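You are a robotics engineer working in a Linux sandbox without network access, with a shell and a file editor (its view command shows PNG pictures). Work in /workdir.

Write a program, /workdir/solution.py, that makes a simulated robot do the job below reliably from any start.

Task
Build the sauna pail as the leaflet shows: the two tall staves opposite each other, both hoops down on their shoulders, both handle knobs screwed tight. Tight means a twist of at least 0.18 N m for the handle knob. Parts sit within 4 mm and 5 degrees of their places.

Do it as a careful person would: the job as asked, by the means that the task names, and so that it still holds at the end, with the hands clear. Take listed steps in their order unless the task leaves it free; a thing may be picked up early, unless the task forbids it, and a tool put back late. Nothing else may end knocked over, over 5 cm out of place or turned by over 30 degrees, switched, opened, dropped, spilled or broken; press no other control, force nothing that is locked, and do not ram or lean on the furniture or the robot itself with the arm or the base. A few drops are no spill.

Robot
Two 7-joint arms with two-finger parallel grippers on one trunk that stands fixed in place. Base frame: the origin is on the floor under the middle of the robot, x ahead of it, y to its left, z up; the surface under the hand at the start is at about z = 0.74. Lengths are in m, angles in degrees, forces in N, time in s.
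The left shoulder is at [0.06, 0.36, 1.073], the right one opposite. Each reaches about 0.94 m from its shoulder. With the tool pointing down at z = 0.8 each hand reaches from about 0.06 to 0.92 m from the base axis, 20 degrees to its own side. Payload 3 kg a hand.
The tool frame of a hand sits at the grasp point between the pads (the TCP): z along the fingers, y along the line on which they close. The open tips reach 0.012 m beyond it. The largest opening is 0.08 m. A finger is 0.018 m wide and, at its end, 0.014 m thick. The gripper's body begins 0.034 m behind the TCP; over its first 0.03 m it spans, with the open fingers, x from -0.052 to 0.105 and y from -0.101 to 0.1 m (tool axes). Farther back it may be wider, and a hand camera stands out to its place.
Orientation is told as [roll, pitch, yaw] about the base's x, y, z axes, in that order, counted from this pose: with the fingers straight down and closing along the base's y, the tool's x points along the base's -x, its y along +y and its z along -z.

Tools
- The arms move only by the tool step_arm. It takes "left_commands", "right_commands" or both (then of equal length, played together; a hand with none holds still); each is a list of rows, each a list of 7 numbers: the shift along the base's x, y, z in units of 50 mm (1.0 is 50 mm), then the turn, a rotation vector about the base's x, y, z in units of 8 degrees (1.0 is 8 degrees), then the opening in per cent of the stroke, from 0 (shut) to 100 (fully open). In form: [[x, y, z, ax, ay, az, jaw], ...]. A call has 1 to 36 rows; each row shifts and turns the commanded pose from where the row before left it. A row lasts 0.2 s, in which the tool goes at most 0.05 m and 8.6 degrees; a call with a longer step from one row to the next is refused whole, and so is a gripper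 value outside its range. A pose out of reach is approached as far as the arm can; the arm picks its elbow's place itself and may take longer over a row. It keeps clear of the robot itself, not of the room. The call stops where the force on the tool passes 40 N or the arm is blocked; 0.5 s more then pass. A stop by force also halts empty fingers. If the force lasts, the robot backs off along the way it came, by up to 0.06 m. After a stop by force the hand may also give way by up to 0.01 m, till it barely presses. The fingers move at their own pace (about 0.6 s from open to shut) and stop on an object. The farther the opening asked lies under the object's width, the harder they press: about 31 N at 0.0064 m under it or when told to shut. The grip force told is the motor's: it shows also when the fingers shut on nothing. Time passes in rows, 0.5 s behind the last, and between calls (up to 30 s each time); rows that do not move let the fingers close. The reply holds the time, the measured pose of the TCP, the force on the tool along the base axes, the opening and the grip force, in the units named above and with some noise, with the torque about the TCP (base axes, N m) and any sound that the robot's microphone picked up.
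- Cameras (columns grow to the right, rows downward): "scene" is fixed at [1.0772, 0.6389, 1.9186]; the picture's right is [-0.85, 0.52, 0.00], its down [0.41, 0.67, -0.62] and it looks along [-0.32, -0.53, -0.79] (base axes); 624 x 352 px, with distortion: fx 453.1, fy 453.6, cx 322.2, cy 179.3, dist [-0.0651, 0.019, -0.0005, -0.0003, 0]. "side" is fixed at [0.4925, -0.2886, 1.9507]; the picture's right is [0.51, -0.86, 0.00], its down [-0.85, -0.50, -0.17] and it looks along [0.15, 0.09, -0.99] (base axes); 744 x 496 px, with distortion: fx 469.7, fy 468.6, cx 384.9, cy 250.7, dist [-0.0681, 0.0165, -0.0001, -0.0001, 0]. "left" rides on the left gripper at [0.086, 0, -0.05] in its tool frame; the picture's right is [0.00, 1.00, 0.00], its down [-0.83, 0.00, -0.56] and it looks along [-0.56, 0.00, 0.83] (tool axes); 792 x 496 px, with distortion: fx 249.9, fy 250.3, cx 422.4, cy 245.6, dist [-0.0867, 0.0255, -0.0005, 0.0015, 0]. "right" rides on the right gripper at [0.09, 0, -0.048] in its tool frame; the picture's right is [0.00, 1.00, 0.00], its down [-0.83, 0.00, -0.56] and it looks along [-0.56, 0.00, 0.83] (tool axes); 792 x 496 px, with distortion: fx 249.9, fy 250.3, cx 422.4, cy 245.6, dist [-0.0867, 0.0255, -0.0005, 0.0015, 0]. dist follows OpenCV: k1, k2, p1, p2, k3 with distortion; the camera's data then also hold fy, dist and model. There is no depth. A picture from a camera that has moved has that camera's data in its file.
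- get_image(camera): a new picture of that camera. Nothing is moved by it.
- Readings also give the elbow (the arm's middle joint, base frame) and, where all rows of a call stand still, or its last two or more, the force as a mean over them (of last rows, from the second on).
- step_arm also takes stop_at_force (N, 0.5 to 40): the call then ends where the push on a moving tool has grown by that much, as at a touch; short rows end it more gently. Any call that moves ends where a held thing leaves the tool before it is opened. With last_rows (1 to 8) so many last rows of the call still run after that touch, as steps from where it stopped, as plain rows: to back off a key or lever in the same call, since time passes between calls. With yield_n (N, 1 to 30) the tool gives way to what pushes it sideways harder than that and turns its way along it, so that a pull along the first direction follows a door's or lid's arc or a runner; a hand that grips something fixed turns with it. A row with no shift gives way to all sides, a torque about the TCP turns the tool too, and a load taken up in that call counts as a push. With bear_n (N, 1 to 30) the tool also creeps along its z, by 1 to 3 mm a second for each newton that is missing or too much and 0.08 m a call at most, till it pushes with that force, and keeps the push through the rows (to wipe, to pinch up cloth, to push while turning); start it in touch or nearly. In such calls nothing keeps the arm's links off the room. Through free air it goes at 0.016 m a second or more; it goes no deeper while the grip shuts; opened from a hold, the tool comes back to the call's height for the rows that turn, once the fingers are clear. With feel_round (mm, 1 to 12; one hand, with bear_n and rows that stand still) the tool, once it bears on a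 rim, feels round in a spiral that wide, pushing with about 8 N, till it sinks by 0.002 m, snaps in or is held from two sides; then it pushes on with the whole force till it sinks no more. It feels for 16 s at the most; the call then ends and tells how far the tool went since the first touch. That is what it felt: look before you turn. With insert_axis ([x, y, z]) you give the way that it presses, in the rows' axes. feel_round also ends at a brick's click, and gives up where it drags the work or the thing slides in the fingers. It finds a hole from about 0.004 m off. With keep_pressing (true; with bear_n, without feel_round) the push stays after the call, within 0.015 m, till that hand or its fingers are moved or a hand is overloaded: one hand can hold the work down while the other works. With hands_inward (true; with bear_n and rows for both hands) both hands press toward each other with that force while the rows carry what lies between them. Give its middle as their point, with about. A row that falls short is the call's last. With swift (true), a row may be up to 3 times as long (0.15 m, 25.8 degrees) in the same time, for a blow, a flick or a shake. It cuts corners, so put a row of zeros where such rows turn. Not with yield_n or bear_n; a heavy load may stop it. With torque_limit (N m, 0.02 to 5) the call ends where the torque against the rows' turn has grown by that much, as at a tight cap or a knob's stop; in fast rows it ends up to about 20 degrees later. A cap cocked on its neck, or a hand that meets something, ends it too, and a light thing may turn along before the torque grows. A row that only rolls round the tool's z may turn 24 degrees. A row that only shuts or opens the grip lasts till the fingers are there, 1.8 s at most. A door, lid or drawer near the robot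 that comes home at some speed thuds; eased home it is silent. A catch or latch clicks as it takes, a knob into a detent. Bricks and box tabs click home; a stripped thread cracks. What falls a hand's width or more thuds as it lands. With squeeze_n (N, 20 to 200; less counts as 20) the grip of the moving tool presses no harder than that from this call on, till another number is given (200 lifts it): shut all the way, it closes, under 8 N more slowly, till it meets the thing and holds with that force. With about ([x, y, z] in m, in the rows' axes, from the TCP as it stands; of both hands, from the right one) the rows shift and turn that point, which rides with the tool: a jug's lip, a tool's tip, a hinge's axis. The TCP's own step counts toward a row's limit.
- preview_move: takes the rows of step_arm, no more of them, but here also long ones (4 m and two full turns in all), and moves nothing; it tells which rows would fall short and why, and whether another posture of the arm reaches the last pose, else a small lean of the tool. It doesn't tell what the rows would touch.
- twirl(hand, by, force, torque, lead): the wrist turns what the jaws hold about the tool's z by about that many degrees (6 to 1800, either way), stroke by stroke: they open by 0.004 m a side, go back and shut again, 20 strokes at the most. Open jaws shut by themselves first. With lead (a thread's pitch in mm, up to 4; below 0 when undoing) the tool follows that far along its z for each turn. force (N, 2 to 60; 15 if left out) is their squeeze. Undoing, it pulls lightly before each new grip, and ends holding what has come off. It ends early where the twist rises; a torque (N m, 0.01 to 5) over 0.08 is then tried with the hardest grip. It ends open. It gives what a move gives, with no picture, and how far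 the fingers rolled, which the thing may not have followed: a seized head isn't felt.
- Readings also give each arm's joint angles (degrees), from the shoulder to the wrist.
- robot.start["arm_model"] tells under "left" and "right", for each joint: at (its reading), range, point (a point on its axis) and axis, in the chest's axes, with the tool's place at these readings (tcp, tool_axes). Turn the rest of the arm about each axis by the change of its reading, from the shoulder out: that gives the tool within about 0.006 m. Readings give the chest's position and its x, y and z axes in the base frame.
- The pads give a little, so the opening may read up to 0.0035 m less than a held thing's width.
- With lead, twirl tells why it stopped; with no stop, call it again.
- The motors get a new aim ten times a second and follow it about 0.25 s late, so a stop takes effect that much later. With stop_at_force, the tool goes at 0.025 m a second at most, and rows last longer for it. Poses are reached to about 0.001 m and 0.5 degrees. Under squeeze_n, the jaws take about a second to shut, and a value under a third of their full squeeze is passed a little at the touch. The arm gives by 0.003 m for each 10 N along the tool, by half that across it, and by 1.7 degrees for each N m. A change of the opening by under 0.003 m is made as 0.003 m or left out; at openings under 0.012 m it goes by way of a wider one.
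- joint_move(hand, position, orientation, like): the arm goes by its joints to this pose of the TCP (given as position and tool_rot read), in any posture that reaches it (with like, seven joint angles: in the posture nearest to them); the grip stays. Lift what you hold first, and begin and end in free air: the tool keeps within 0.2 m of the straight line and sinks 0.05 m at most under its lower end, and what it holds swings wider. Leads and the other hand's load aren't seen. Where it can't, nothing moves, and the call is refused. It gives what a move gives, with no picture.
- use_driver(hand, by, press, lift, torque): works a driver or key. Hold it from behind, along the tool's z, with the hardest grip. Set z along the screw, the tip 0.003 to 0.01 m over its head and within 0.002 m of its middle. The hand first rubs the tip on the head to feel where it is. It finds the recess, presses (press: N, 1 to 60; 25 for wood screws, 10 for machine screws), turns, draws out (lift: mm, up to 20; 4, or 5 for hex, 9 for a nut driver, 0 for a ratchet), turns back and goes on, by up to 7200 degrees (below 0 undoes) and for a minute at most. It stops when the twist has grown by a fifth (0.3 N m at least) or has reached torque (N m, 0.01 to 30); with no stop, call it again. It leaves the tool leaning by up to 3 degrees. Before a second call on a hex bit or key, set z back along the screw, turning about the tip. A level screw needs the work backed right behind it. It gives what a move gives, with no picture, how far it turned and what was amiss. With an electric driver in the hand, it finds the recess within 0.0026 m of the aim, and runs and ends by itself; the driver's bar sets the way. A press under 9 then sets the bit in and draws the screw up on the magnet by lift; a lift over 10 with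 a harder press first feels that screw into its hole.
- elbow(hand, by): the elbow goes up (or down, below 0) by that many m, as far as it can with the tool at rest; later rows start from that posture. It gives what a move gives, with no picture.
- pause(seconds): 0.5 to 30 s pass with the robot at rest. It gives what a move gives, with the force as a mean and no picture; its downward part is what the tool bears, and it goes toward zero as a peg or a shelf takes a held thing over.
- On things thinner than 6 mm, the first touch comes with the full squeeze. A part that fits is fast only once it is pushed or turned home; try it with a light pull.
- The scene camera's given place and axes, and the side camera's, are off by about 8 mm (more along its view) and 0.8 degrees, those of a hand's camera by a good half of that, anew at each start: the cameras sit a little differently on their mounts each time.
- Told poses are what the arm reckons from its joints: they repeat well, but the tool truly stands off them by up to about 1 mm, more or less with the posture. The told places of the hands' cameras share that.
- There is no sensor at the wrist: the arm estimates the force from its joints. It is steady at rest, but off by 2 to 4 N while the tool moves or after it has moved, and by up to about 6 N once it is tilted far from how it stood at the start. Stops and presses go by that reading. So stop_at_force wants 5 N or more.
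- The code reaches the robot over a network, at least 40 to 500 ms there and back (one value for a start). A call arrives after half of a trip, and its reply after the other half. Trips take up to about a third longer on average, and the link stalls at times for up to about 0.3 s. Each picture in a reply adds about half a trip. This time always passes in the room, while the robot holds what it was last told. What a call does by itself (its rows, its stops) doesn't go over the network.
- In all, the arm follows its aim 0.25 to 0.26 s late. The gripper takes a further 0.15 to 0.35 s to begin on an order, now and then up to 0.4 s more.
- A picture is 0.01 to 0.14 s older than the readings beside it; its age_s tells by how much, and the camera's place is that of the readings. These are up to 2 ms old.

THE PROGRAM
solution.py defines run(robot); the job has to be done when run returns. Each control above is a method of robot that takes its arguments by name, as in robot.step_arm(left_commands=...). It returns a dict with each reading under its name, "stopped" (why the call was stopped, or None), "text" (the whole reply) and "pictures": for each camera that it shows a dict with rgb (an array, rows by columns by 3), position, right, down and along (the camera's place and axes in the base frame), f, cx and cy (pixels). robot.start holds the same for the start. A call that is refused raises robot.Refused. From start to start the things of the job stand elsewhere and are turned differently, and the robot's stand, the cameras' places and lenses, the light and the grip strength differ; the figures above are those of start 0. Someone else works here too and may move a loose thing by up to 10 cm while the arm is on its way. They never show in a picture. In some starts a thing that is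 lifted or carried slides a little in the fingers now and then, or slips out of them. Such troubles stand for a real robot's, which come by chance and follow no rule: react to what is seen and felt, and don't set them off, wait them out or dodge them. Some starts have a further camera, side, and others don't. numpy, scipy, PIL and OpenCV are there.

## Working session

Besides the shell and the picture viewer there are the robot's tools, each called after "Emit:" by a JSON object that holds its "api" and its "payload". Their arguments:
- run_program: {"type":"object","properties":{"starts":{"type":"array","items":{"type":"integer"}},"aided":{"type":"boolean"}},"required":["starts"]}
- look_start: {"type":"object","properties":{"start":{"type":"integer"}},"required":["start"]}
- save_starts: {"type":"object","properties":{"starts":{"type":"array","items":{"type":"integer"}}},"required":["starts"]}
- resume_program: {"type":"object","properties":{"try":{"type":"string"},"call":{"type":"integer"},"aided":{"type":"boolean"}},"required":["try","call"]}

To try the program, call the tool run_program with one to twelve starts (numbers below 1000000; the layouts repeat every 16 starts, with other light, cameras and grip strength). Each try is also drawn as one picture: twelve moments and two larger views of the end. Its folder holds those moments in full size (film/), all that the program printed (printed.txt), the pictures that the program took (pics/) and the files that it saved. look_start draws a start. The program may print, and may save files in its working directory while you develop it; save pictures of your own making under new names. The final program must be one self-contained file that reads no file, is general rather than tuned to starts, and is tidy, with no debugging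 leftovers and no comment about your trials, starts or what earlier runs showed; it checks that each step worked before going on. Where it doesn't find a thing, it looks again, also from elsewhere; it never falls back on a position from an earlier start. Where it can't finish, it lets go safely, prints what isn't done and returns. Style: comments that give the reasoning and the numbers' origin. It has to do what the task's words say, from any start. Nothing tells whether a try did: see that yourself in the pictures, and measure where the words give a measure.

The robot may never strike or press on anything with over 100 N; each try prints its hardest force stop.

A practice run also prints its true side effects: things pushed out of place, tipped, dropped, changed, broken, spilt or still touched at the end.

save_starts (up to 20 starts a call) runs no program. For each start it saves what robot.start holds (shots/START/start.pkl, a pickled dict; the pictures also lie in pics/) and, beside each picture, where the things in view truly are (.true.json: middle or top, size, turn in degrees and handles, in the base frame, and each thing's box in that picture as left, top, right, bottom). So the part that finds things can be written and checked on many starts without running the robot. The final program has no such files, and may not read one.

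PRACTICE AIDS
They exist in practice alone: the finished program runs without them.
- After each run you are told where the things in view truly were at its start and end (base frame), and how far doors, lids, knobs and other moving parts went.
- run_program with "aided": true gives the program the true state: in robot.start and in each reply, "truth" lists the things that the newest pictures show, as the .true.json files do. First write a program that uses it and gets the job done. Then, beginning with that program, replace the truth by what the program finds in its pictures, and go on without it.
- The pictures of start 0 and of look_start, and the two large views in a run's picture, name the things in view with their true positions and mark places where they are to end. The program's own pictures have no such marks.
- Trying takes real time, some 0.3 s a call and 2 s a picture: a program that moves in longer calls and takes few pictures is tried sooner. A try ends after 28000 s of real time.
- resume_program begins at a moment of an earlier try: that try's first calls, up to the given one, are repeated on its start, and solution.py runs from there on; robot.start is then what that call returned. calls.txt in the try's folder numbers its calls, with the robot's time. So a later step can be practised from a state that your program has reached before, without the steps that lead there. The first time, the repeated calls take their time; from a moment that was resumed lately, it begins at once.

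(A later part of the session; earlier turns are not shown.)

```bash
cd /workdir && ls . dev dev/src runs && wc -l dev/src/* && cat dev/src/10_geometry.py dev/src/20_kit.py
```

```text
.:
dev
pics
runs
shots
solution.py
start0
v

dev:
base.py
build.py
cal0.py
cal1.py
cal2.py
corrL0.npy
corrR0.npy
corrR0b.npy
debug.py
geo.py
kin.py
lg.sh
lib.py
m1.py
m2.py
m3.py
m4.py
m5.py
mock.py
shapefit.py
shapefit2.py
show.py
src
t1.py
t2.py
t3.py
t4.py

dev/src:
10_geometry.py
20_kit.py
30_vision.py
40_arm.py
50_bench.py
60_job.py
90_run.py

runs:
002_start0
003_start0
004_start0
005_start0
006_start0
007_start0
008_start0
  215 dev/src/10_geometry.py
   83 dev/src/20_kit.py
  251 dev/src/30_vision.py
  148 dev/src/40_arm.py
  180 dev/src/50_bench.py
  160 dev/src/60_job.py
    7 dev/src/90_run.py
 1044 total
import itertools
from collections import namedtuple

import cv2
import numpy as np
from scipy.spatial import ConvexHull
from scipy.spatial.transform import Rotation

# ------------------------------------------------------------------ frames
# Poses are 4 x 4 matrices in the base frame, lengths in m, angles in degrees.

UP = np.array([0.0, 0.0, 1.0])
FINGERS_DOWN = np.diag([-1.0, 1.0, -1.0, 1.0])  # the tool's axes at zero roll, pitch and yaw


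def frame(position=(0, 0, 0), yaw=0.0, pitch=0.0, roll=0.0):
    pose = np.eye(4)
    pose[:3, :3] = Rotation.from_euler("xyz", [roll, pitch, yaw], degrees=True).as_matrix()
    pose[:3, 3] = position
    return pose


def tool(position, yaw=0.0, lean=0.0, roll=0.0):
    """A tool pose. It leans about the closing line; below 0 the camera's side is the low one."""
    return frame(position, yaw, lean, roll) @ FINGERS_DOWN


def tool_angles(pose):
    """Yaw, lean and roll, as tool() takes them."""
    return Rotation.from_matrix((pose @ FINGERS_DOWN)[:3, :3]).as_euler("xyz", degrees=True)[::-1]


def inverse(pose):
    back = np.eye(4)
    back[:3, :3] = pose[:3, :3].T
    back[:3, 3] = -pose[:3, :3].T @ pose[:3, 3]
    return back


def carry(pose, points):
    return np.asarray(points, float) @ pose[:3, :3].T + pose[:3, 3]


def shifted(pose, by):
    pose = pose.copy()
    pose[:3, 3] += by
    return pose


def twist(step):
    """The pose of a small step: a shift in m, then a rotation vector in radians."""
    pose = np.eye(4)
    pose[:3, :3] = Rotation.from_rotvec(step[3:]).as_matrix()
    pose[:3, 3] = step[:3]
    return pose


def unit(vectors):
    return vectors / (np.linalg.norm(vectors, axis=-1, keepdims=True) + 1e-12)


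def heading(angle):
    return np.array([np.cos(np.radians(angle)), np.sin(np.radians(angle)), 0.0])


def bearing(vector):
    return np.degrees(np.arctan2(vector[1], vector[0]))


def wrap(angle, period=360.0):
    return (angle + period / 2) % period - period / 2


def yaw_of(pose):
    return bearing(pose[:3, 0])


def tilt_of(pose):
    return np.degrees(np.arccos(np.clip(pose[2, 2], -1, 1)))


def apart(a, b):
    """Distance and angle between two poses."""
    turn = Rotation.from_matrix(a[:3, :3] @ b[:3, :3].T).magnitude()
    return np.linalg.norm(a[:3, 3] - b[:3, 3]), np.degrees(turn)


# ------------------------------------------------------------------ solids
# One model of each thing serves both to find it in pictures and to keep clear of it.

def prism(outline, low, high):
    return [(x, y, z) for x, y in outline for z in (low, high)]


def box(xs, ys, zs):
    return list(itertools.product(xs, ys, zs))


def circle(radius, count=48, x=0.0, y=0.0):
    return [(x + radius * c, y + radius * s) for c, s, _ in map(heading, np.arange(count) * 360 / count)]


class Shape:
    """A union of convex solids, each given by its corners. Holes are (anticlockwise outline,
    height) on a face that looks up; only their rims are modelled."""

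    def __init__(self, solids, holes=(), spacing=0.004):
        self.solids = [np.array(corners, float) for corners in solids]
        planes, edges = [], []
        for corners in self.solids:
            hull = ConvexHull(corners)
            _, first = np.unique(np.round(hull.equations, 5) + 0.0, axis=0, return_index=True)
            planes.append(hull.equations[first])
            for face, others in enumerate(hull.neighbors):
                for k, other in enumerate(others):
                    sides = hull.equations[[face, other], :3]
                    if face < other and sides[0] @ sides[1] < 0.9999:
                        edges.append((*corners[np.delete(hull.simplices[face], k)], *sides, False))
        for outline, z in holes:
            rim = np.c_[outline, np.full(len(outline), z)]
            for a, b in zip(rim, np.roll(rim, -1, axis=0)):
                edges.append((a, b, UP, unit(np.cross(UP, b - a)), True))
        samples = []
        for a, b, one, two, hole in edges:
            count = max(1, round(np.linalg.norm(b - a) / spacing))
            samples += [np.r_[a + (b - a) * (k + 0.5) / count, unit(b - a), one, two, hole]
                        for k in range(count)]
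        samples = np.array(samples)
        self.points, self.tangents, self.one, self.two = (samples[:, k:k + 3] for k in (0, 3, 6, 9))
        self.hole = samples[:, 12] > 0
        self.planes = np.vstack(planes).astype(np.float32)
        self.starts = np.cumsum([0] + [len(p) for p in planes[:-1]])
        self.corners = np.vstack(self.solids)
        self.low, self.high = self.corners.min(axis=0), self.corners.max(axis=0)
        self.box = np.array(box(*zip(self.low, self.high)))
        dense = np.vstack([self.corners, self.points])
        self.skin = dense[np.unique(np.round(dense / 0.004), axis=0, return_index=True)[1]]

    def distance(self, points):
        """How far each point lies outside; a lower bound, and exact in front of a face."""
        beyond = points.astype(np.float32) @ self.planes[:, :3].T + self.planes[:, 3]
        return np.maximum.reduceat(beyond, self.starts, axis=1).min(axis=1)

    def nearest(self, points, within):
        points = points[((points > self.low - within) & (points < self.high + within)).all(axis=1)]
        return min(within, float(self.distance(points).min())) if len(points) else within

    def first_hit(self, origin, rays):
        """The multiple of each ray at which it meets the shape; infinite where it passes by."""
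        hits = np.full(len(rays), np.inf)
        ends = (np.array([self.low, self.high]) - origin)[:, None] / np.where(rays == 0, 1e-9, rays)
        near = ends.min(axis=0).max(axis=1) <= ends.max(axis=0).min(axis=1)
        rate = (rays[near] @ self.planes[:, :3].T).astype(np.float32)
        rate[rate == 0] = 1e-9
        at = -(self.planes[:, :3] @ origin + self.planes[:, 3]).astype(np.float32) / rate
        enter = np.maximum.reduceat(np.where(rate < 0, at, -np.inf), self.starts, axis=1)
        leave = np.minimum.reduceat(np.where(rate > 0, at, np.inf), self.starts, axis=1)
        hits[near] = np.where((enter < leave) & (enter > 0), enter, np.inf).min(axis=1)
        return hits


class Thing:
    """A shape at a pose. The pose counts from the parent, if it has one: the thing that it
    sits in or on, or the hand that holds it."""

    def __init__(self, name, shape, local=None, parent=None):
        self.name, self.shape, self.local, self.parent = name, shape, local, parent

    @property
    def pose(self):
        return self.local if self.parent is None else self.parent.pose @ self.local

    @pose.setter
    def pose(self, pose):
        self.local = pose if self.parent is None else inverse(self.parent.pose) @ pose

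    @property
    def position(self):
        return self.pose[:3, 3]

    def rest_on(self, parent):
        pose = self.pose
        self.parent = parent
        self.pose = pose

    def belongs_to(self, other):
        return self is other or self.parent is other


class Room:
    """Some things as they stand now, to try many poses against."""

    def __init__(self, things):
        self.things = list(things)
        self.poses = [thing.pose for thing in self.things]
        boxes = np.array([carry(p, t.shape.box) for t, p in zip(self.things, self.poses)]).reshape(-1, 8, 3)
        self.low, self.high = boxes.min(axis=1), boxes.max(axis=1)

    def gaps(self, bodies, within=0.03):
        """For each thing, the free space to the nearest of the (shape, pose) pairs, up to `within`."""
        gaps = np.full(len(self.things), within)
        for shape, pose in bodies:
            corners = carry(pose, shape.corners)
            near = (self.low - within < corners.max(axis=0)) & (self.high + within > corners.min(axis=0))
            for k in np.flatnonzero(near.all(axis=1)):
                other, between = self.things[k].shape, inverse(self.poses[k]) @ pose
                gaps[k] = min(gaps[k], other.nearest(carry(between, shape.skin), within),
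                              shape.nearest(carry(inverse(between), other.skin), within))
        return gaps

    def first_hit(self, origin, rays):
        hits = np.full(len(rays), np.inf)
        for thing, pose in zip(self.things, self.poses):
            hits = np.minimum(hits, thing.shape.first_hit(carry(inverse(pose), origin), rays @ pose[:3, :3]))
        return hits


# ------------------------------------------------------------------ the kit
# The parts' own dimensions, measured on close pictures of them; good to about 0.5 mm.

TABLE = 0.74
BOTTOM_HEIGHT = 0.028
SLOT_RADIUS = 0.0795  # of the twelve slots, and so of the tenons, studs and the bar's holes
TENON = 0.020
STAVE_HEIGHT, NECK_HEIGHT, STUD_HEIGHT = 0.1245, 0.195, 0.218  # above the tenon
RACK_HEIGHT, RACK_ROWS, RACK_PITCH = 0.027, 0.066, 0.053
LINER_RADIUS, LINER_HEIGHT = 0.071, 0.139
BAR_HEIGHT, KNOB_HEIGHT = 0.0155, 0.0215


def stave_shape(tall):
    """The origin is where the tenon meets the body; x points out of the pail."""

    def section(radius, z):
        # A twelfth of the ring, less 0.8 mm a side, flat on the inside.
        half = 15 - np.degrees(0.0008 / radius)
        arc = [radius * heading(a) + [-SLOT_RADIUS, 0, z] for a in np.linspace(-half, half, 5)]
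        return arc + box([-0.0057], (-0.019, 0.019), [z])

    solids = [box((-0.0047, 0.0047), (-0.0127, 0.0127), (0.001, 0.0034 - TENON))
              + box((-0.003, 0.003), (-0.011, 0.011), [-TENON]),
              section(0.0942, 0) + section(0.0942, 0.030),
              section(0.0901, 0.029) + section(0.0901, 0.087) + section(0.0863, 0.098),
              section(0.0863, 0.097) + section(0.0863, 0.119) + section(0.0833, STAVE_HEIGHT)]
    return Shape(solids + NECK.solids * tall)


def tube(radius, wall, height, count):
    outer, inner = circle(radius, count), circle(radius - wall, count)
    return [prism([outer[k - 1], outer[k], inner[k - 1], inner[k]], 0, height) for k in range(count)]


def hoop_shape(radius, height):
    """The two ears lie along x."""
    ears = [box((s * (radius - 0.001), s * (radius + 0.018)), (-0.0068, 0.0068), (0, height)) for s in (-1, 1)]
    return Shape(tube(radius, 0.002, height, 48) + ears, spacing=0.006)


def knob_shape():
    """Three pairs of lobes, one of them along x, on a brass collar."""
    solids = [prism(circle(0.0075, 12), 0, 0.0065)]
    for axis in (0, 60, 120):
        solids.append([0.0087 * heading(axis + end) + radius * heading(axis + end + a) + z * UP
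                       for end in (0, 180) for a in range(-75, 76, 30)
                       for radius, z in ((0.0045, 0.0059), (0.0064, 0.0078), (0.0064, 0.0196), (0.0045, KNOB_HEIGHT))])
    return Shape(solids, [(circle(0.003, 16), KNOB_HEIGHT)])


SLOTS = [frame(SLOT_RADIUS * heading(30 * k) + BOTTOM_HEIGHT * UP, 30 * k) for k in range(12)]
RACK_SLOTS = [frame((row * RACK_ROWS, (k - 2.5) * RACK_PITCH, RACK_HEIGHT)) for row in (0.5, -0.5) for k in range(6)]
SLOT_OUTLINE = [(0.0049, -0.0134, 0), (0.0049, 0.0134, 0), (-0.0049, 0.0134, 0), (-0.0049, -0.0134, 0)]

NECK = Shape([box((-0.0057, 0.0057), (-0.016, 0.016), [0.119]) + box((-0.0057, 0.0057), (-0.013, 0.013), [NECK_HEIGHT]),
              prism(circle(0.0028, 8), NECK_HEIGHT - 0.001, STUD_HEIGHT)])
SHORT, TALL = stave_shape(False), stave_shape(True)
BOTTOM = Shape([prism(circle(0.095, 72), 0, BOTTOM_HEIGHT)],
               [(carry(slot, SLOT_OUTLINE)[:, :2], BOTTOM_HEIGHT) for slot in SLOTS])
RACK = Shape([box((-0.051, 0.051), (-0.158, 0.158), (0, RACK_HEIGHT))], spacing=0.006)
WIDE_HOOP, NARROW_HOOP = hoop_shape(0.093, 0.024), hoop_shape(0.089, 0.014)
LINER = Shape(tube(LINER_RADIUS, 0.003, LINER_HEIGHT, 36) + [prism(circle(0.069, 12), 0, 0.003)], spacing=0.008)
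BAR = Shape([box((-0.0968, 0.0968), (-0.0126, 0.0126), (0, BAR_HEIGHT))],
            [(circle(0.00375, 16, x), BAR_HEIGHT) for x in (-SLOT_RADIUS, SLOT_RADIUS)])
KNOB = knob_shape()

# The hand in its tool frame, after the robot's description and the hands' pictures of each other.
HAND = Shape([box((-0.020, 0.020), (-0.102, 0.102), [-0.035]) + box((-0.032, 0.032), (-0.102, 0.102), (-0.085, -0.1)),
              box((-0.053, -0.02), (-0.018, 0.018), (-0.047, -0.085)),  # plug
              box([0.025], (-0.008, 0.008), (-0.08, -0.1)) + box([0.085], (-0.008, 0.008), (-0.062, -0.082)),  # stalk
              [(x, y, z) for x, z in ((0.074, -0.062), (0.096, -0.044), (0.112, -0.066), (0.09, -0.085))
               for y in (-0.013, 0.013)],  # camera
              prism(circle(0.045, 12), -0.1, -0.155),  # flange
              prism(circle(0.03, 8, -0.048, -0.048) + circle(0.04, 8), -0.108, -0.14)], spacing=0.006)
# One finger, with its pad's face at y = 0.
FINGER = Shape([box((-0.009, 0.009), (0, 0.009), [0.0115]) + box((-0.009, 0.009), (0, 0.014), (0.004, -0.011)),
                box((-0.009, 0.009), (0.007, 0.015), [-0.002]) + box((-0.0105, 0.0105), (0.002, 0.028), [-0.036])])
# Round the wrist's centre: x points to the flange, or to the elbow; y is the axis of joint 6.
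WRIST = Shape([box((-0.05, 0.135), (-0.055, 0.055), (-0.056, 0.082))], spacing=0.02)
FOREARM = Shape([box((-0.055, 0.38), (-0.06, 0.13), (-0.055, 0.055))], spacing=0.02)
```

```bash
cd /workdir && cat dev/src/30_vision.py
```

```text
# ------------------------------------------------------------------ vision
# Things are found roughly by their colour against the blue table, then exactly by laying their
# model's outline on the edges in the pictures.

class View:
    """One picture of a hand's camera."""

    def __init__(self, picture, arm):
        self.arm, self.lens = arm, picture
        self.told = camera_pose(picture)
        self.hand = [Thing("hand", shape, pose) for shape, pose in arm.hand_bodies(arm.pose, arm.width)]
        self.rgb = cv2.GaussianBlur(picture["rgb"].astype(np.float32), (0, 0), 0.7)
        self.carved = None

    @property
    def pose(self):
        return self.told @ self.arm.mount

    def project(self, points):
        """Pixels (column, row) of points in the base frame, by OpenCV's lens model."""
        local = carry(inverse(self.pose), points)
        x, y = np.moveaxis(np.clip(local[..., :2] / np.maximum(local[..., 2:], 1e-3), -3, 3), -1, 0)
        k1, k2, p1, p2, k3 = self.lens["dist"]
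        r2 = x * x + y * y
        gain = 1 + r2 * (k1 + r2 * (k2 + r2 * k3))
        return np.stack([self.lens["f"] * (x * gain + 2 * p1 * x * y + p2 * (r2 + 2 * x * x)) + self.lens["cx"],
                         self.lens["fy"] * (y * gain + 2 * p2 * x * y + p1 * (r2 + 2 * y * y)) + self.lens["cy"]], -1)

    def shows(self, points):
        """Which points are in the picture, short of its border and of the gripper's body, which
        fills the last tenth of the rows."""
        pixels = self.project(points)
        rows, columns = self.rgb.shape[:2]
        ahead = carry(inverse(self.pose), points)[..., 2] > 0.02
        return ahead & (pixels > 6).all(axis=-1) & (pixels < (columns - 6, rows - 6)).all(axis=-1)

    def outline(self, things, room):
        """The visible samples of the things' outlines and hole rims: point, tangent, outward
        direction, what lies beyond (TABLE_BEYOND...), and which of the things it belongs to."""
        eye, found = self.pose[:3, 3], []
        for index, thing in enumerate(things):
            shape, pose = thing.shape, thing.pose
            rays = shape.points - carry(inverse(pose), eye)
            front = [(rays * side).sum(axis=1) < 0 for side in (shape.one, shape.two)]
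            keep = np.where(shape.hole, front[0], front[0] != front[1])
            outward = unit(np.cross(shape.tangents, rays))
            outward *= np.sign((outward * (shape.one + shape.two)).sum(axis=1))[:, None]
            outward[shape.hole] = shape.two[shape.hole]
            turn = pose[:3, :3].T
            found.append(np.c_[carry(pose, shape.points), shape.tangents @ turn, outward @ turn,
                               shape.hole, np.full(len(keep), index)][keep])
        found = np.vstack(found)
        found = found[self.shows(found[:, :3])]
        points, tangents, outward, hole = found[:, :3], found[:, 3:6], found[:, 6:9], found[:, 9] > 0
        # A ray just past the edge tells both whether the edge is hidden and what it stands against.
        rays = points + 0.0006 * outward - eye
        beyond = (room.first_hit(eye, rays) - 1) * np.linalg.norm(rays, axis=1)
        owner = found[:, 10].astype(int)
        plain = np.array([LIGHT_BEYOND if thing.shape is LINER else TABLE_BEYOND for thing in things])[owner]
        kind = np.where(hole, HOLE_BEYOND, np.where(np.isinf(beyond), plain, THING_BEYOND))
        seen = beyond > np.where(hole, -0.001, 0.006)
        return points[seen], tangents[seen], outward[seen], kind[seen], owner[seen]

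    def edges(self, points, tangents, outward, kind, reach):
        """Seeks the edge within `reach` across each sample. Gives how far off it lies (px), how
        the sample's pixel follows its point (px per m), and the edge's contrast."""
        pixels = self.project(points)
        along = unit(self.project(points + 1e-4 * tangents) - pixels)
        across = np.c_[-along[:, 1], along[:, 0]]
        slope = np.stack([((self.project(points + step) - pixels) * across).sum(axis=1)
                          for step in 1e-4 * np.eye(3)], axis=1) / 1e-4
        sense = np.sign((slope * outward).sum(axis=1))[:, None]
        across, slope = across * sense, slope * sense
        step = np.maximum(np.linalg.norm(slope, axis=1) * reach, 2.0) / 10
        offsets = step[:, None] * np.arange(-11, 12)
        half = np.maximum(step, 1.0)[:, None]
        inner, outer = (sample(self.rgb, pixels[:, None] + (offsets + s * half)[..., None] * across[:, None])
                        for s in (-1, 1))
        change = outer - inner
        # From wood to the table the colour turns bluer, which it doesn't to a shaded face.
        # A hole is simply darker, and whatever lies round the black liner is lighter.
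        light = np.linalg.norm(inner[..., ::2], axis=2).mean(axis=1, keepdims=True) + 10
        bluer = (outer[..., 2] * inner[..., 0] - inner[..., 2] * outer[..., 0]) / light + 0.1 * change[..., 2]
        contrast = np.choose(kind[:, None], [bluer, -0.5 * change[..., 0], 0.3 * np.linalg.norm(change, axis=2),
                                             change.mean(axis=2)])
        middle = contrast[:, 1:-1]
        peaks = (middle >= contrast[:, :-2]) & (middle > contrast[:, 2:])
        best = np.argmax(peaks * middle * np.exp(-0.005 * np.arange(-10, 11) ** 2), axis=1)
        each = np.arange(len(best))
        a, b, c = (contrast[each, best + k] for k in range(3))
        off = step * (best - 10 + np.clip(0.5 * (a - c) / np.minimum(a - 2 * b + c, -1e-6), -0.5, 0.5))
        return off, slope, b * peaks[each, best]

    def materials(self):
        """Per pixel, from 0 to 1: not the table (or hidden by the hand), wood or copper, black."""
        if self.carved is None:
            red, _, blue = np.moveaxis(self.rgb, 2, 0)
            hue = (blue - red) / (blue + red + 20)  # about 0.15 on the table, under -0.15 on wood
            table = hue > 0.06
            table_hue, table_light = np.median(hue[table]), np.median(blue[table])
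            solid = np.clip((table_hue - hue - 0.05) / 0.06, 0, 1)
            warm = np.clip((table_hue - hue - 0.2) / 0.1, 0, 1)
            black = np.clip((0.55 - blue / table_light) / 0.1, 0, 1) * solid * (1 - warm)
            self.carved = cv2.dilate(np.dstack([solid, warm, black]).astype(np.float32), np.ones((3, 3)))
            for part in self.hand:
                corners = carry(part.pose, part.shape.skin)
                corners = self.project(corners[self.shows(corners)]).astype(np.int32)
                if len(corners):
                    hull = cv2.convexHull(corners)
                    cv2.fillConvexPoly(self.carved, hull, (1, 0, 0))
                    cv2.polylines(self.carved, [hull], True, (1, 0, 0), 15)
        return self.carved


TABLE_BEYOND, HOLE_BEYOND, THING_BEYOND, LIGHT_BEYOND = range(4)
WARM, BLACK = 1, 2
FAINT = 5.0  # grey levels; the cameras' grain stays under this


def camera_pose(picture):
    pose = frame(picture["position"])
    pose[:3, :3] = Rotation.from_matrix(np.array([picture[k] for k in ("right", "down", "along")]).T).as_matrix()
    return pose


def sample(image, pixels, outside=0):
    pixels = pixels.astype(np.float32)
    return cv2.remap(image, pixels[..., 0], pixels[..., 1], cv2.INTER_LINEAR, borderValue=outside)


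def spread(shift, turn):
    """How far a pose may be off, as one standard deviation: three shifts in mm, three turns in degrees."""
    return np.r_[np.array(shift) / 1000, np.radians(turn)]


STANDING = spread((10, 10, 0.5), (0.1, 0.1, 10))
MOUNT = spread((8, 8, 8), (0.5, 0.5, 0.5))  # after the robot's description


def fit(thing, views, things, freedom=STANDING, reach=0.004, pivot=None, calibrate=False):
    """Moves the thing, with what rests on it, till its outline lies on the pictures' edges. It turns
    about the pivot (else its own origin). With `calibrate` the camera's mount is fitted too."""
    group = [t for t in things if t.belongs_to(thing)]
    pivot = thing.pose if pivot is None else pivot
    scale = np.r_[freedom, MOUNT if calibrate else []]
    total = np.zeros(len(scale))

    def levers(points, slope, about):
        return np.c_[slope @ about[:3, :3], np.cross(points - about[:3, 3], slope) @ about[:3, :3]]

    for now in np.geomspace(reach, 0.001, 3 + int(reach / 0.002)):
        rows, offs, weights, widths = [], [], [], []
        for view in views:
            points, tangents, outward, kind, _ = view.outline(group, Room(things + view.hand))
            if len(points):
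                off, slope, contrast = view.edges(points, tangents, outward, kind, now)
                rows.append(np.c_[levers(points, slope, pivot), -levers(points, slope, view.pose)][:, :len(scale)])
                offs.append(off)
                weights.append(np.clip(contrast / FAINT - 1, 0, 1) * np.where(kind == THING_BEYOND, 0.4, 1))
                widths.append(np.maximum(0.5, np.linalg.norm(slope, axis=1) * now / 4))
        if not rows:
            return
        rows, offs, weights, widths = (np.concatenate(a) for a in (rows, offs, weights, widths))
        rows = rows * scale
        # Neighbouring samples share their errors: all count as no more than 80 independent ones.
        weights = weights * min(1, 80 * len(views) / (weights.sum() + 1e-9))
        step = np.zeros(len(scale))
        for _ in range(12):
            weighted = rows.T * (weights / (widths ** 2 + (offs - rows @ step) ** 2))  # Cauchy's weights
            step = np.linalg.solve(weighted @ rows + np.eye(len(scale)), weighted @ offs - total)
        total += step
        step = step * scale
        thing.pose = pivot @ twist(step[:6]) @ inverse(pivot) @ thing.pose
        pivot = pivot @ twist(step[:6])
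        if calibrate:
            views[0].arm.mount = views[0].arm.mount @ twist(step[6:])


def match(group, views, things):
    """The share of the group's visible outline that has an edge on it, and the number of samples.
    Edges against other things count less, as they may be faint, or be the other thing's."""
    good = count = 0
    for view in views:
        points, tangents, outward, kind, _ = view.outline(group, Room(things + view.hand))
        if len(points):
            off, slope, contrast = view.edges(points, tangents, outward, kind, 0.002)
            weights = np.where(kind == THING_BEYOND, 0.25, 1)
            near = np.abs(off) < np.maximum(1.3, 0.0009 * np.linalg.norm(slope, axis=1))
            good += weights @ (near & (contrast > 1.5 * FAINT))
            count += weights.sum()
    return good / max(count, 1), count


CELL = 0.002
GRID = np.stack(np.meshgrid(np.arange(0.35, 1.1, CELL), np.arange(-0.85, 0.55, CELL), indexing="ij"), axis=-1)


def filled(views, points, material):
    """For each point, how surely no picture shows the table through it, and how surely it is then
    filled by that material."""
    solid, like = 1.0, 0.0
    for view in views:
        values = sample(view.materials(), np.where(view.shows(points)[..., None], view.project(points), -9), (1, 0, 0))
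        solid, like = np.minimum(solid, values[..., 0]), np.maximum(like, values[..., material])
    return solid, solid * like


def candidates(group, views, material, yaws, others, count=4):
    """The likeliest poses of a group on the table, as it would stand if turned by one of the yaws
    and shifted. Two level cuts through it are matched against what the pictures leave filled."""
    origin = group[0].position * (1, 1, 0)
    corners = np.vstack([carry(t.pose, t.shape.corners) for t in group]) - origin
    size = int(np.linalg.norm(corners[:, :2], axis=1).max() / CELL) + 9
    patch = CELL * (np.moveaxis(np.indices((2 * size + 1,) * 2), 0, -1) - size)
    shadow = np.zeros(patch.shape[:2], np.uint8)
    for thing in group:
        for solid in thing.shape.solids:
            cells = np.round((carry(thing.pose, solid) - origin)[:, 1::-1] / CELL + size).astype(np.int32)
            cv2.fillConvexPoly(shadow, cv2.convexHull(cells), 1)
    away = cv2.distanceTransform(1 - shadow, cv2.DIST_L2, 3) * CELL
    ring = (away > 0.004) & (away < 0.014)
    scores, pairs = 0, []
    for share in (0.3, 0.9):
        z = TABLE + share * (corners[:, 2].max() - TABLE)
        points = np.dstack([GRID, np.full(GRID.shape[:2], z)])
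        cut = inside(group, np.dstack([patch, np.full(patch.shape[:2], z)]) + origin, 0.0012)
        solid, like = filled(views, points, material) * ~inside(others, points, 0.003)
        pairs += [(like, cut / cut.sum()), (solid, ring / -ring.sum())]
    for seen, template in pairs:
        turned = (cv2.warpAffine(template, cv2.getRotationMatrix2D((size, size), yaw, 1), template.shape) for yaw in yaws)
        scores = scores + np.array([cv2.filter2D(seen.astype(np.float32), -1, t) for t in turned])
    best, poses = scores.max(axis=0), []
    for _ in range(count):
        cell = np.unravel_index(best.argmax(), best.shape)
        if best[cell] < 0.2:  # a perfect match makes 2
            break
        poses.append(frame((*GRID[cell], 0), yaws[scores[:, cell[0], cell[1]].argmax()]) @ shifted(group[0].pose, -origin))
        best[np.linalg.norm(GRID - GRID[cell], axis=2) < 0.025] = 0
    return poses


def inside(things, points, margin):
    flat, found = points.reshape(-1, 3), np.zeros(points[..., 0].size, bool)
    for thing in things:
        local = carry(inverse(thing.pose), flat)
        near = ((local > thing.shape.low - margin) & (local < thing.shape.high + margin)).all(axis=1)
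        if near.any():
            found[near] |= thing.shape.distance(local[near]) < margin
    return found.reshape(points.shape[:-1])
```

```bash
cd /workdir && cat dev/src/40_arm.py dev/src/50_bench.py
```

```text
# ------------------------------------------------------------------ the arms

class Trouble(Exception):
    """A step did not go as it should."""


Posture = namedtuple("Posture", "last_joint swivel stretch elbow bodies")
# Lengths of a row, which lasts 0.2 s. The arm stops 0.25 s late and gives 3 mm for each 10 N,
# so at the NEAR pace even a rigid thing met by surprise takes less than 100 N.
FREE, NEAR, FINE = 0.04, 0.014, 0.004
ROW_TURN = 8.0
STROKE = 0.08


class Arm:
    def __init__(self, robot, name):
        self.robot, self.name = robot, name
        self.held = None
        self.opening = STROKE
        self.mount = np.eye(4)  # how the camera truly sits, counted from its told place
        self.read(robot.start)
        self.camera = inverse(self.pose) @ camera_pose(robot.start["pictures"][name])

        model = robot.start["arm_model"][name]
        chest = frame(robot.start["chest position"])
        chest[:3, :3] = np.transpose(robot.start["chest axes"])
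        points, axes = np.array(model["point"]), np.array(model["axis"])
        tool_axes = np.array(model["tool_axes"])
        shoulder, elbow, wrist = points[[0, 3, 4]]
        self.shoulder = carry(chest, shoulder)
        self.upper_arm, self.forearm = np.linalg.norm(elbow - shoulder), np.linalg.norm(wrist - elbow)
        self.crook = np.arccos(abs(axes[4] @ unit(elbow - wrist)))  # the elbow lies off the forearm's axis
        # Where the wrist's centre lies in the tool frame, for each value of the last joint.
        self.sense = np.sign(axes[6] @ tool_axes[2])
        self.last_joint = np.arange(model["range"][6][0] + 5, model["range"][6][1] - 4, 2.0)
        turns = np.outer(-self.sense * (self.last_joint - model["at"][6]), UP)
        self.wrists = Rotation.from_rotvec(turns, degrees=True).apply(tool_axes @ (wrist - model["tcp"]))

    def read(self, reply):
        roll, pitch, yaw = reply[self.name + "_tool_rot"]
        self.pose = tool(reply[self.name + "_position"], yaw, pitch, roll)
        self.width = reply[self.name + "_gripper_width"]
        self.force = np.array(reply[self.name + "_contact_force"])
        self.joints = reply[self.name + "_joint angles"]
        self.elbow = np.array(reply[self.name + "_elbow"])
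        return reply

    @property
    def position(self):
        return self.pose[:3, 3]

    def posture(self, pose, last_joint=None):
        """How the arm would stand for this tool pose with the elbow as high as it can be, or None.
        Where either end of the last joint's range would do, it keeps to the one nearer the given value."""
        back = -pose[:3, 2]
        wrist = carry(pose, self.wrists)
        inward = unit((self.wrists * (1, 1, 0)) @ pose[:3, :3].T)
        stretch = np.linalg.norm(self.shoulder - wrist, axis=1)
        home = unit(self.shoulder - wrist)
        corner = np.arccos(np.clip((stretch ** 2 + self.forearm ** 2 - self.upper_arm ** 2)
                                   / (2 * stretch * self.forearm), -1, 1))
        # The forearm's axis lies on a cone round the line to the shoulder, and square to joint 6.
        a, b = (home * inward).sum(axis=1), home @ back
        meet = np.cos(corner + self.crook) / np.hypot(a, b)
        rise = np.arctan2(b, a) + np.arccos(np.clip(meet, -1, 1))
        axis = np.cos(rise)[:, None] * inward + np.sin(rise)[:, None] * back
        bulge, top = (unit(v - (v * home).sum(axis=1)[:, None] * home) for v in (axis, UP))
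        swivel = np.degrees(np.arccos(np.clip((bulge * top).sum(axis=1), -1, 1)))
        # 7 mm short of the straight arm; joint 6 ends at a rise of -89 and 123 degrees.
        valid = (stretch < self.upper_arm + self.forearm - 0.007) & (meet < 0.995) & (rise > -1.4) & (rise < 2.0)
        valid &= swivel < 60
        if not valid.any():
            return None
        detour = 0 if last_joint is None else 0.2 * np.abs(self.last_joint - last_joint)
        k = np.argmin(np.where(valid, swivel + detour, np.inf))
        hinge = np.cross(back, -inward[k])
        links = []
        for shape, x in ((WRIST, -inward[k]), (FOREARM, axis[k])):
            link = frame(wrist[k])
            link[:3, :3] = np.array([x, hinge, np.cross(x, hinge)]).T
            links.append((shape, link))
        elbow = wrist[k] + self.forearm * (np.cos(corner[k]) * home[k] + np.sin(corner[k]) * bulge[k])
        return Posture(self.last_joint[k], swivel[k], stretch[k], elbow, links)

    @staticmethod
    def hand_bodies(pose, opening):
        return [(HAND, pose)] + [(FINGER, pose @ frame(yaw=side) @ frame((0, opening / 2, 0))) for side in (0, 180)]

    def line(self, start, end, last_joint, pace, turn=ROW_TURN):
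        """Poses along a straight line, turning the way round that the last joint has room for."""
        first, change = tool_angles(start), wrap(tool_angles(end) - tool_angles(start))
        posture = self.posture(end, last_joint)
        if posture is not None:
            change[0] += 360 * round((self.sense * (last_joint - posture.last_joint) - change[0]) / 360)
        shift = end[:3, 3] - start[:3, 3]
        count = int(max(np.linalg.norm(shift) / pace, np.linalg.norm(change) / turn)) + 1
        # It sets off and arrives gently, since the arm lags behind its aim and would cut corners.
        steps = np.array([0.3, 0.7] + [1] * max(0, count - 2) + [0.7, 0.3] if count > 1 else [0.5, 0.5])
        poses = [tool(start[:3, 3] + shift * s, *(first + change * s)) for s in np.cumsum(steps) / steps.sum()]
        return poses, last_joint if posture is None else posture.last_joint

    def rows(self, legs):
        """Rows for step_arm through (pose, pace) pairs."""
        rows, pose, last_joint = [], self.pose, self.joints[6]
        jaw = 100 * self.opening / STROKE
        for end, pace in legs:
            if np.allclose(end, pose, atol=1e-4):
                continue
            poses, last_joint = self.line(pose, end, last_joint, pace)
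            for after in poses:
                turn = Rotation.from_matrix(after[:3, :3] @ pose[:3, :3].T).as_rotvec(degrees=True)
                rows.append([*map(float, (after[:3, 3] - pose[:3, 3]) / 0.05), *map(float, turn / 8), jaw])
                pose = after
        return rows

    def step(self, rows, **options):
        """Plays the rows and tells why they stopped short, if they did."""
        for k in range(0, len(rows), 36):
            reply = self.read(self.robot.step_arm(**{self.name + "_commands": rows[k:k + 36]}, **options))
            if reply["stopped"]:
                return reply["stopped"]
        return None

    def still(self, count):
        return [[0] * 6 + [100 * self.opening / STROKE]] * count

    def go(self, *legs, rest=0):
        """A move through free air."""
        stopped = self.step(self.rows(legs) + self.still(rest))
        if stopped:
            raise Trouble(f"the {self.name} arm was stopped: {stopped}")
        if apart(self.pose, legs[-1][0])[0] > 0.008:
            raise Trouble(f"the {self.name} arm fell short")

    def touch(self, pose, force=8):
        """A slow move that ends early on contact."""
        return self.step(self.rows([(pose, FINE)]), stop_at_force=force)

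    def set_opening(self, opening):
        self.opening = opening
        self.step(self.still(2))

    def look(self):
        picture = self.robot.get_image(camera=self.name)["pictures"][self.name]
        self.pose = camera_pose(picture) @ inverse(self.camera)  # the newest reading of the tool
        return View(picture, self)


# ------------------------------------------------------------------ the bench
# What is known of the things, and the skills that all steps share: travel, look, pick and place.

Grip = namedtuple("Grip", "pose width opening cost")  # the pose is the tool's, in the thing's frame
SURE = 0.7  # share of matched outline; right poses make about 0.9, wrong ones under 0.5
CLEAR = 0.016  # kept round the hand and its load on the way
CEILING = 1.2
# Flat pads fix a held thing but for sliding along them and turning about the closing line.
IN_HAND = spread((1.5, 0.6, 1.5), (0.5, 2, 0.7))
# What a thing is made of, the yaws for the rough search, and the turns that only the edges tell apart.
HALF_TURN = range(0, 180, 4)
APPEARANCE = {BOTTOM: (WARM, [0], (0, 10, -10)), RACK: (WARM, HALF_TURN, (0, 180)), LINER: (BLACK, [0], [0]),
              WIDE_HOOP: (WARM, HALF_TURN, [0]), NARROW_HOOP: (WARM, HALF_TURN, [0]), BAR: (WARM, HALF_TURN, [0]),
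              KNOB: (WARM, [0], (0, 20, 40))}


class Bench:
    def __init__(self, robot):
        self.robot = robot
        self.left, self.right = Arm(robot, "left"), Arm(robot, "right")
        self.things = []

    def group(self, thing):
        return [thing] + [t for t in self.things if t.parent is thing]

    def room(self, without=()):
        return Room(t for t in self.things if t not in without)

    # -------------------------------------------------------------- keeping clear

    @staticmethod
    def gaps(arm, pose, opening, room, load=None):
        """Free space from the arm and its load to each thing and, last, to the table; None out of reach."""
        posture = arm.posture(pose)
        if posture is None:
            return None
        bodies = arm.hand_bodies(pose, opening) + posture.bodies
        if load is not None:
            bodies.append((load.shape, pose @ load.local))
        return np.r_[room.gaps(bodies), min(carry(p, s.corners)[:, 2].min() for s, p in bodies) - TABLE]

    def column(self, arm, pose, opening, room, rise):
        """As gaps, for the hand coming straight down to a pose from `rise` above it, and what
        that posture costs: a swivelled elbow, an arm near its full stretch."""
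        gaps = []
        for height in np.linspace(rise, 0, 2 + int(rise / 0.06)):
            gaps.append(self.gaps(arm, shifted(pose, height * UP), opening, room))
            if gaps[-1] is None:
                return None, np.inf
        postures = [arm.posture(shifted(pose, height * UP)) for height in (0, rise)]
        return np.min(gaps, axis=0), max((p.swivel / 30) ** 2 + max(0, p.stretch - 0.69) / 0.02 for p in postures)

    def route(self, arm, goal):
        """Legs to a tool pose: straight up, across, straight down; the shortest way that is clear."""
        room, opening = self.room([arm.held]), arm.width if arm.held else max(arm.width, arm.opening)
        ends = [arm.pose, goal]

        def clear(pose):
            # Close to its ends the way is taken slowly, and may pass nearer.
            gaps = self.gaps(arm, pose, opening, room, arm.held)
            along = min(np.linalg.norm(pose[:2, 3] - p[:2, 3]) for p in ends)
            return gaps is not None and gaps.min() >= min(CLEAR, 0.006 + along / 4)

        def raised(pose, z):
            while z > pose[2, 3] and arm.posture(shifted(pose, (z - pose[2, 3]) * UP)) is None:
                z -= 0.005
            return shifted(pose, max(0, z - pose[2, 3]) * UP)

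        def passable(poses):
            path, last_joint = [], arm.joints[6]
            for a, b in zip(poses, poses[1:]):
                line, last_joint = arm.line(a, b, last_joint, 0.02, 10)
                path += line
            return all(clear(pose) for first in (3, 1, 0, 2) for pose in path[first::4])

        # A way may bend once, at any stage of the hand's turn. It costs the rows that it takes.
        ways, bends = [], [np.zeros(3)] + [size * heading(a) for a in range(0, 360, 45) for size in (0.07, 0.14)]
        turning = [arm.pose] + arm.line(arm.pose, goal, arm.joints[6], np.inf)[0]
        for z in np.arange(min(p[2, 3] for p in ends), CEILING, 0.015):
            start, end = (raised(p, z) for p in ends)
            if clear(start) and clear(end):
                a, b, turn = start[:3, 3], end[:3, 3], len(turning) - 1
                climb = (a[2] + b[2]) / NEAR
                ways.append((climb + np.hypot(np.linalg.norm(b - a) / FREE, turn), [start, end]))
                for middle, bend, done in itertools.product((a, (a + b) / 2, b), bends, {0, turn // 2, turn}):
                    via = middle + bend
                    cost = np.hypot(np.linalg.norm(via - a) / FREE, done) + np.hypot(np.linalg.norm(b - via) / FREE, turn - done)
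                    ways.append((climb + cost + 3, [start, shifted(turning[done], via - turning[done][:3, 3]), end]))
        for _, poses in sorted(ways, key=lambda way: way[0]):
            if clear(poses[1]) and passable(poses):
                return [(poses[0], NEAR)] + [(pose, FREE) for pose in poses[1:]] + [(goal, NEAR)]
        raise Trouble(f"no clear way for the {arm.name} arm")

    def travel(self, arm, goal):
        arm.go(*self.route(arm, goal), rest=1)
        # The arm swivels its elbow down to get round its joints' limits, and leaves it there.
        posture = arm.posture(arm.pose)
        if posture is not None and arm.elbow[2] < posture.elbow[2] - 0.015:
            arm.read(self.robot.elbow(hand=arm.name, by=float(posture.elbow[2] - arm.elbow[2])))

    def park(self, arm):
        """Off to the arm's own side, short of the table and above everything on it."""
        self.travel(arm, tool((0.45, np.copysign(0.5, arm.shoulder[1]), 1.12)))

    # -------------------------------------------------------------- looking

    def match(self, thing, views):
        return match(self.group(thing), views, self.things)[0]

    def track(self, thing, views, freedom=STANDING, reach=0.004, pivot=None):
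        """Corrects the thing's pose, if the pictures show it near where it is thought to be."""
        before = thing.pose
        fit(thing, views, self.things, freedom, reach, pivot)
        if self.match(thing, views) >= SURE:
            return True
        thing.pose = before
        return False

    def search(self, thing, views, freedom=STANDING):
        """Looks all over the table for a thing, in whatever turn."""
        before, group = thing.pose, self.group(thing)
        others = [t for t in self.things if t not in group]
        material, yaws, turns = APPEARANCE[thing.shape]
        best = SURE, None
        for pose in candidates(group, views, material, yaws, others):
            for turn in turns:
                thing.pose = frame(pose[:3, 3], turn) @ frame(-pose[:3, 3]) @ pose
                fit(thing, views, others + group, freedom, reach=0.008)
                share, count = match(group, views, others + group)
                if count >= 12 and share > best[0] and Room(others).gaps([(thing.shape, thing.pose)]).min(initial=1) > -0.003:
                    best = share, thing.pose
        thing.pose = before if best[1] is None else best[1]
        return best[1] is not None

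    def viewpoint(self, arm, target, yaw, lean, height):
        """A tool pose over the target, or as near to that as the arm can safely get."""
        inward = unit((arm.shoulder - target) * (1, 1, 0))
        for rise, back in sorted(itertools.product(np.arange(0, 0.25, 0.05), repeat=2), key=sum):
            pose = tool(target + back * inward + (height + rise) * UP, yaw, lean)
            gaps, cost = self.column(arm, pose, STROKE, self.room([arm.held]), 0.05)
            if cost < 1 and gaps.min() >= 0.025:
                return pose
        return None

    def views_of(self, arm, target, angles, height):
        views = []
        for yaw, lean in angles:
            pose = self.viewpoint(arm, target, yaw, lean, height)
            if pose is not None:
                self.travel(arm, pose)
                views.append(arm.look())
        return views

    # -------------------------------------------------------------- handling

    def pick(self, arm, thing, grip):
        """Hovers over the thing, looks once more, and takes it."""
        owner = thing.parent or thing
        top = carry(thing.pose, thing.shape.corners)[:, 2].max()
        rise = max(0.0, top - (thing.pose @ grip.pose)[2, 3]) + 0.035  # the fingertips stay 20 mm over it
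        arm.opening = grip.opening
        self.travel(arm, shifted(thing.pose @ grip.pose, rise * UP))
        if not self.track(owner, [arm.look()]):
            raise Trouble(f"the {owner.name} is not where it was")
        pose = thing.pose @ grip.pose
        arm.go((shifted(pose, rise * UP), NEAR), (pose, 0.01))
        arm.set_opening(0.0)
        if abs(arm.width - grip.width) > 0.003:
            raise Trouble(f"missed the {thing.name}")
        arm.held = thing
        thing.parent, thing.local = arm, inverse(grip.pose)

    def release(self, arm, opening, parent=None, local=None):
        thing, arm.held = arm.held, None
        thing.rest_on(parent)
        if local is not None:
            thing.local = local
        arm.set_opening(opening)
```

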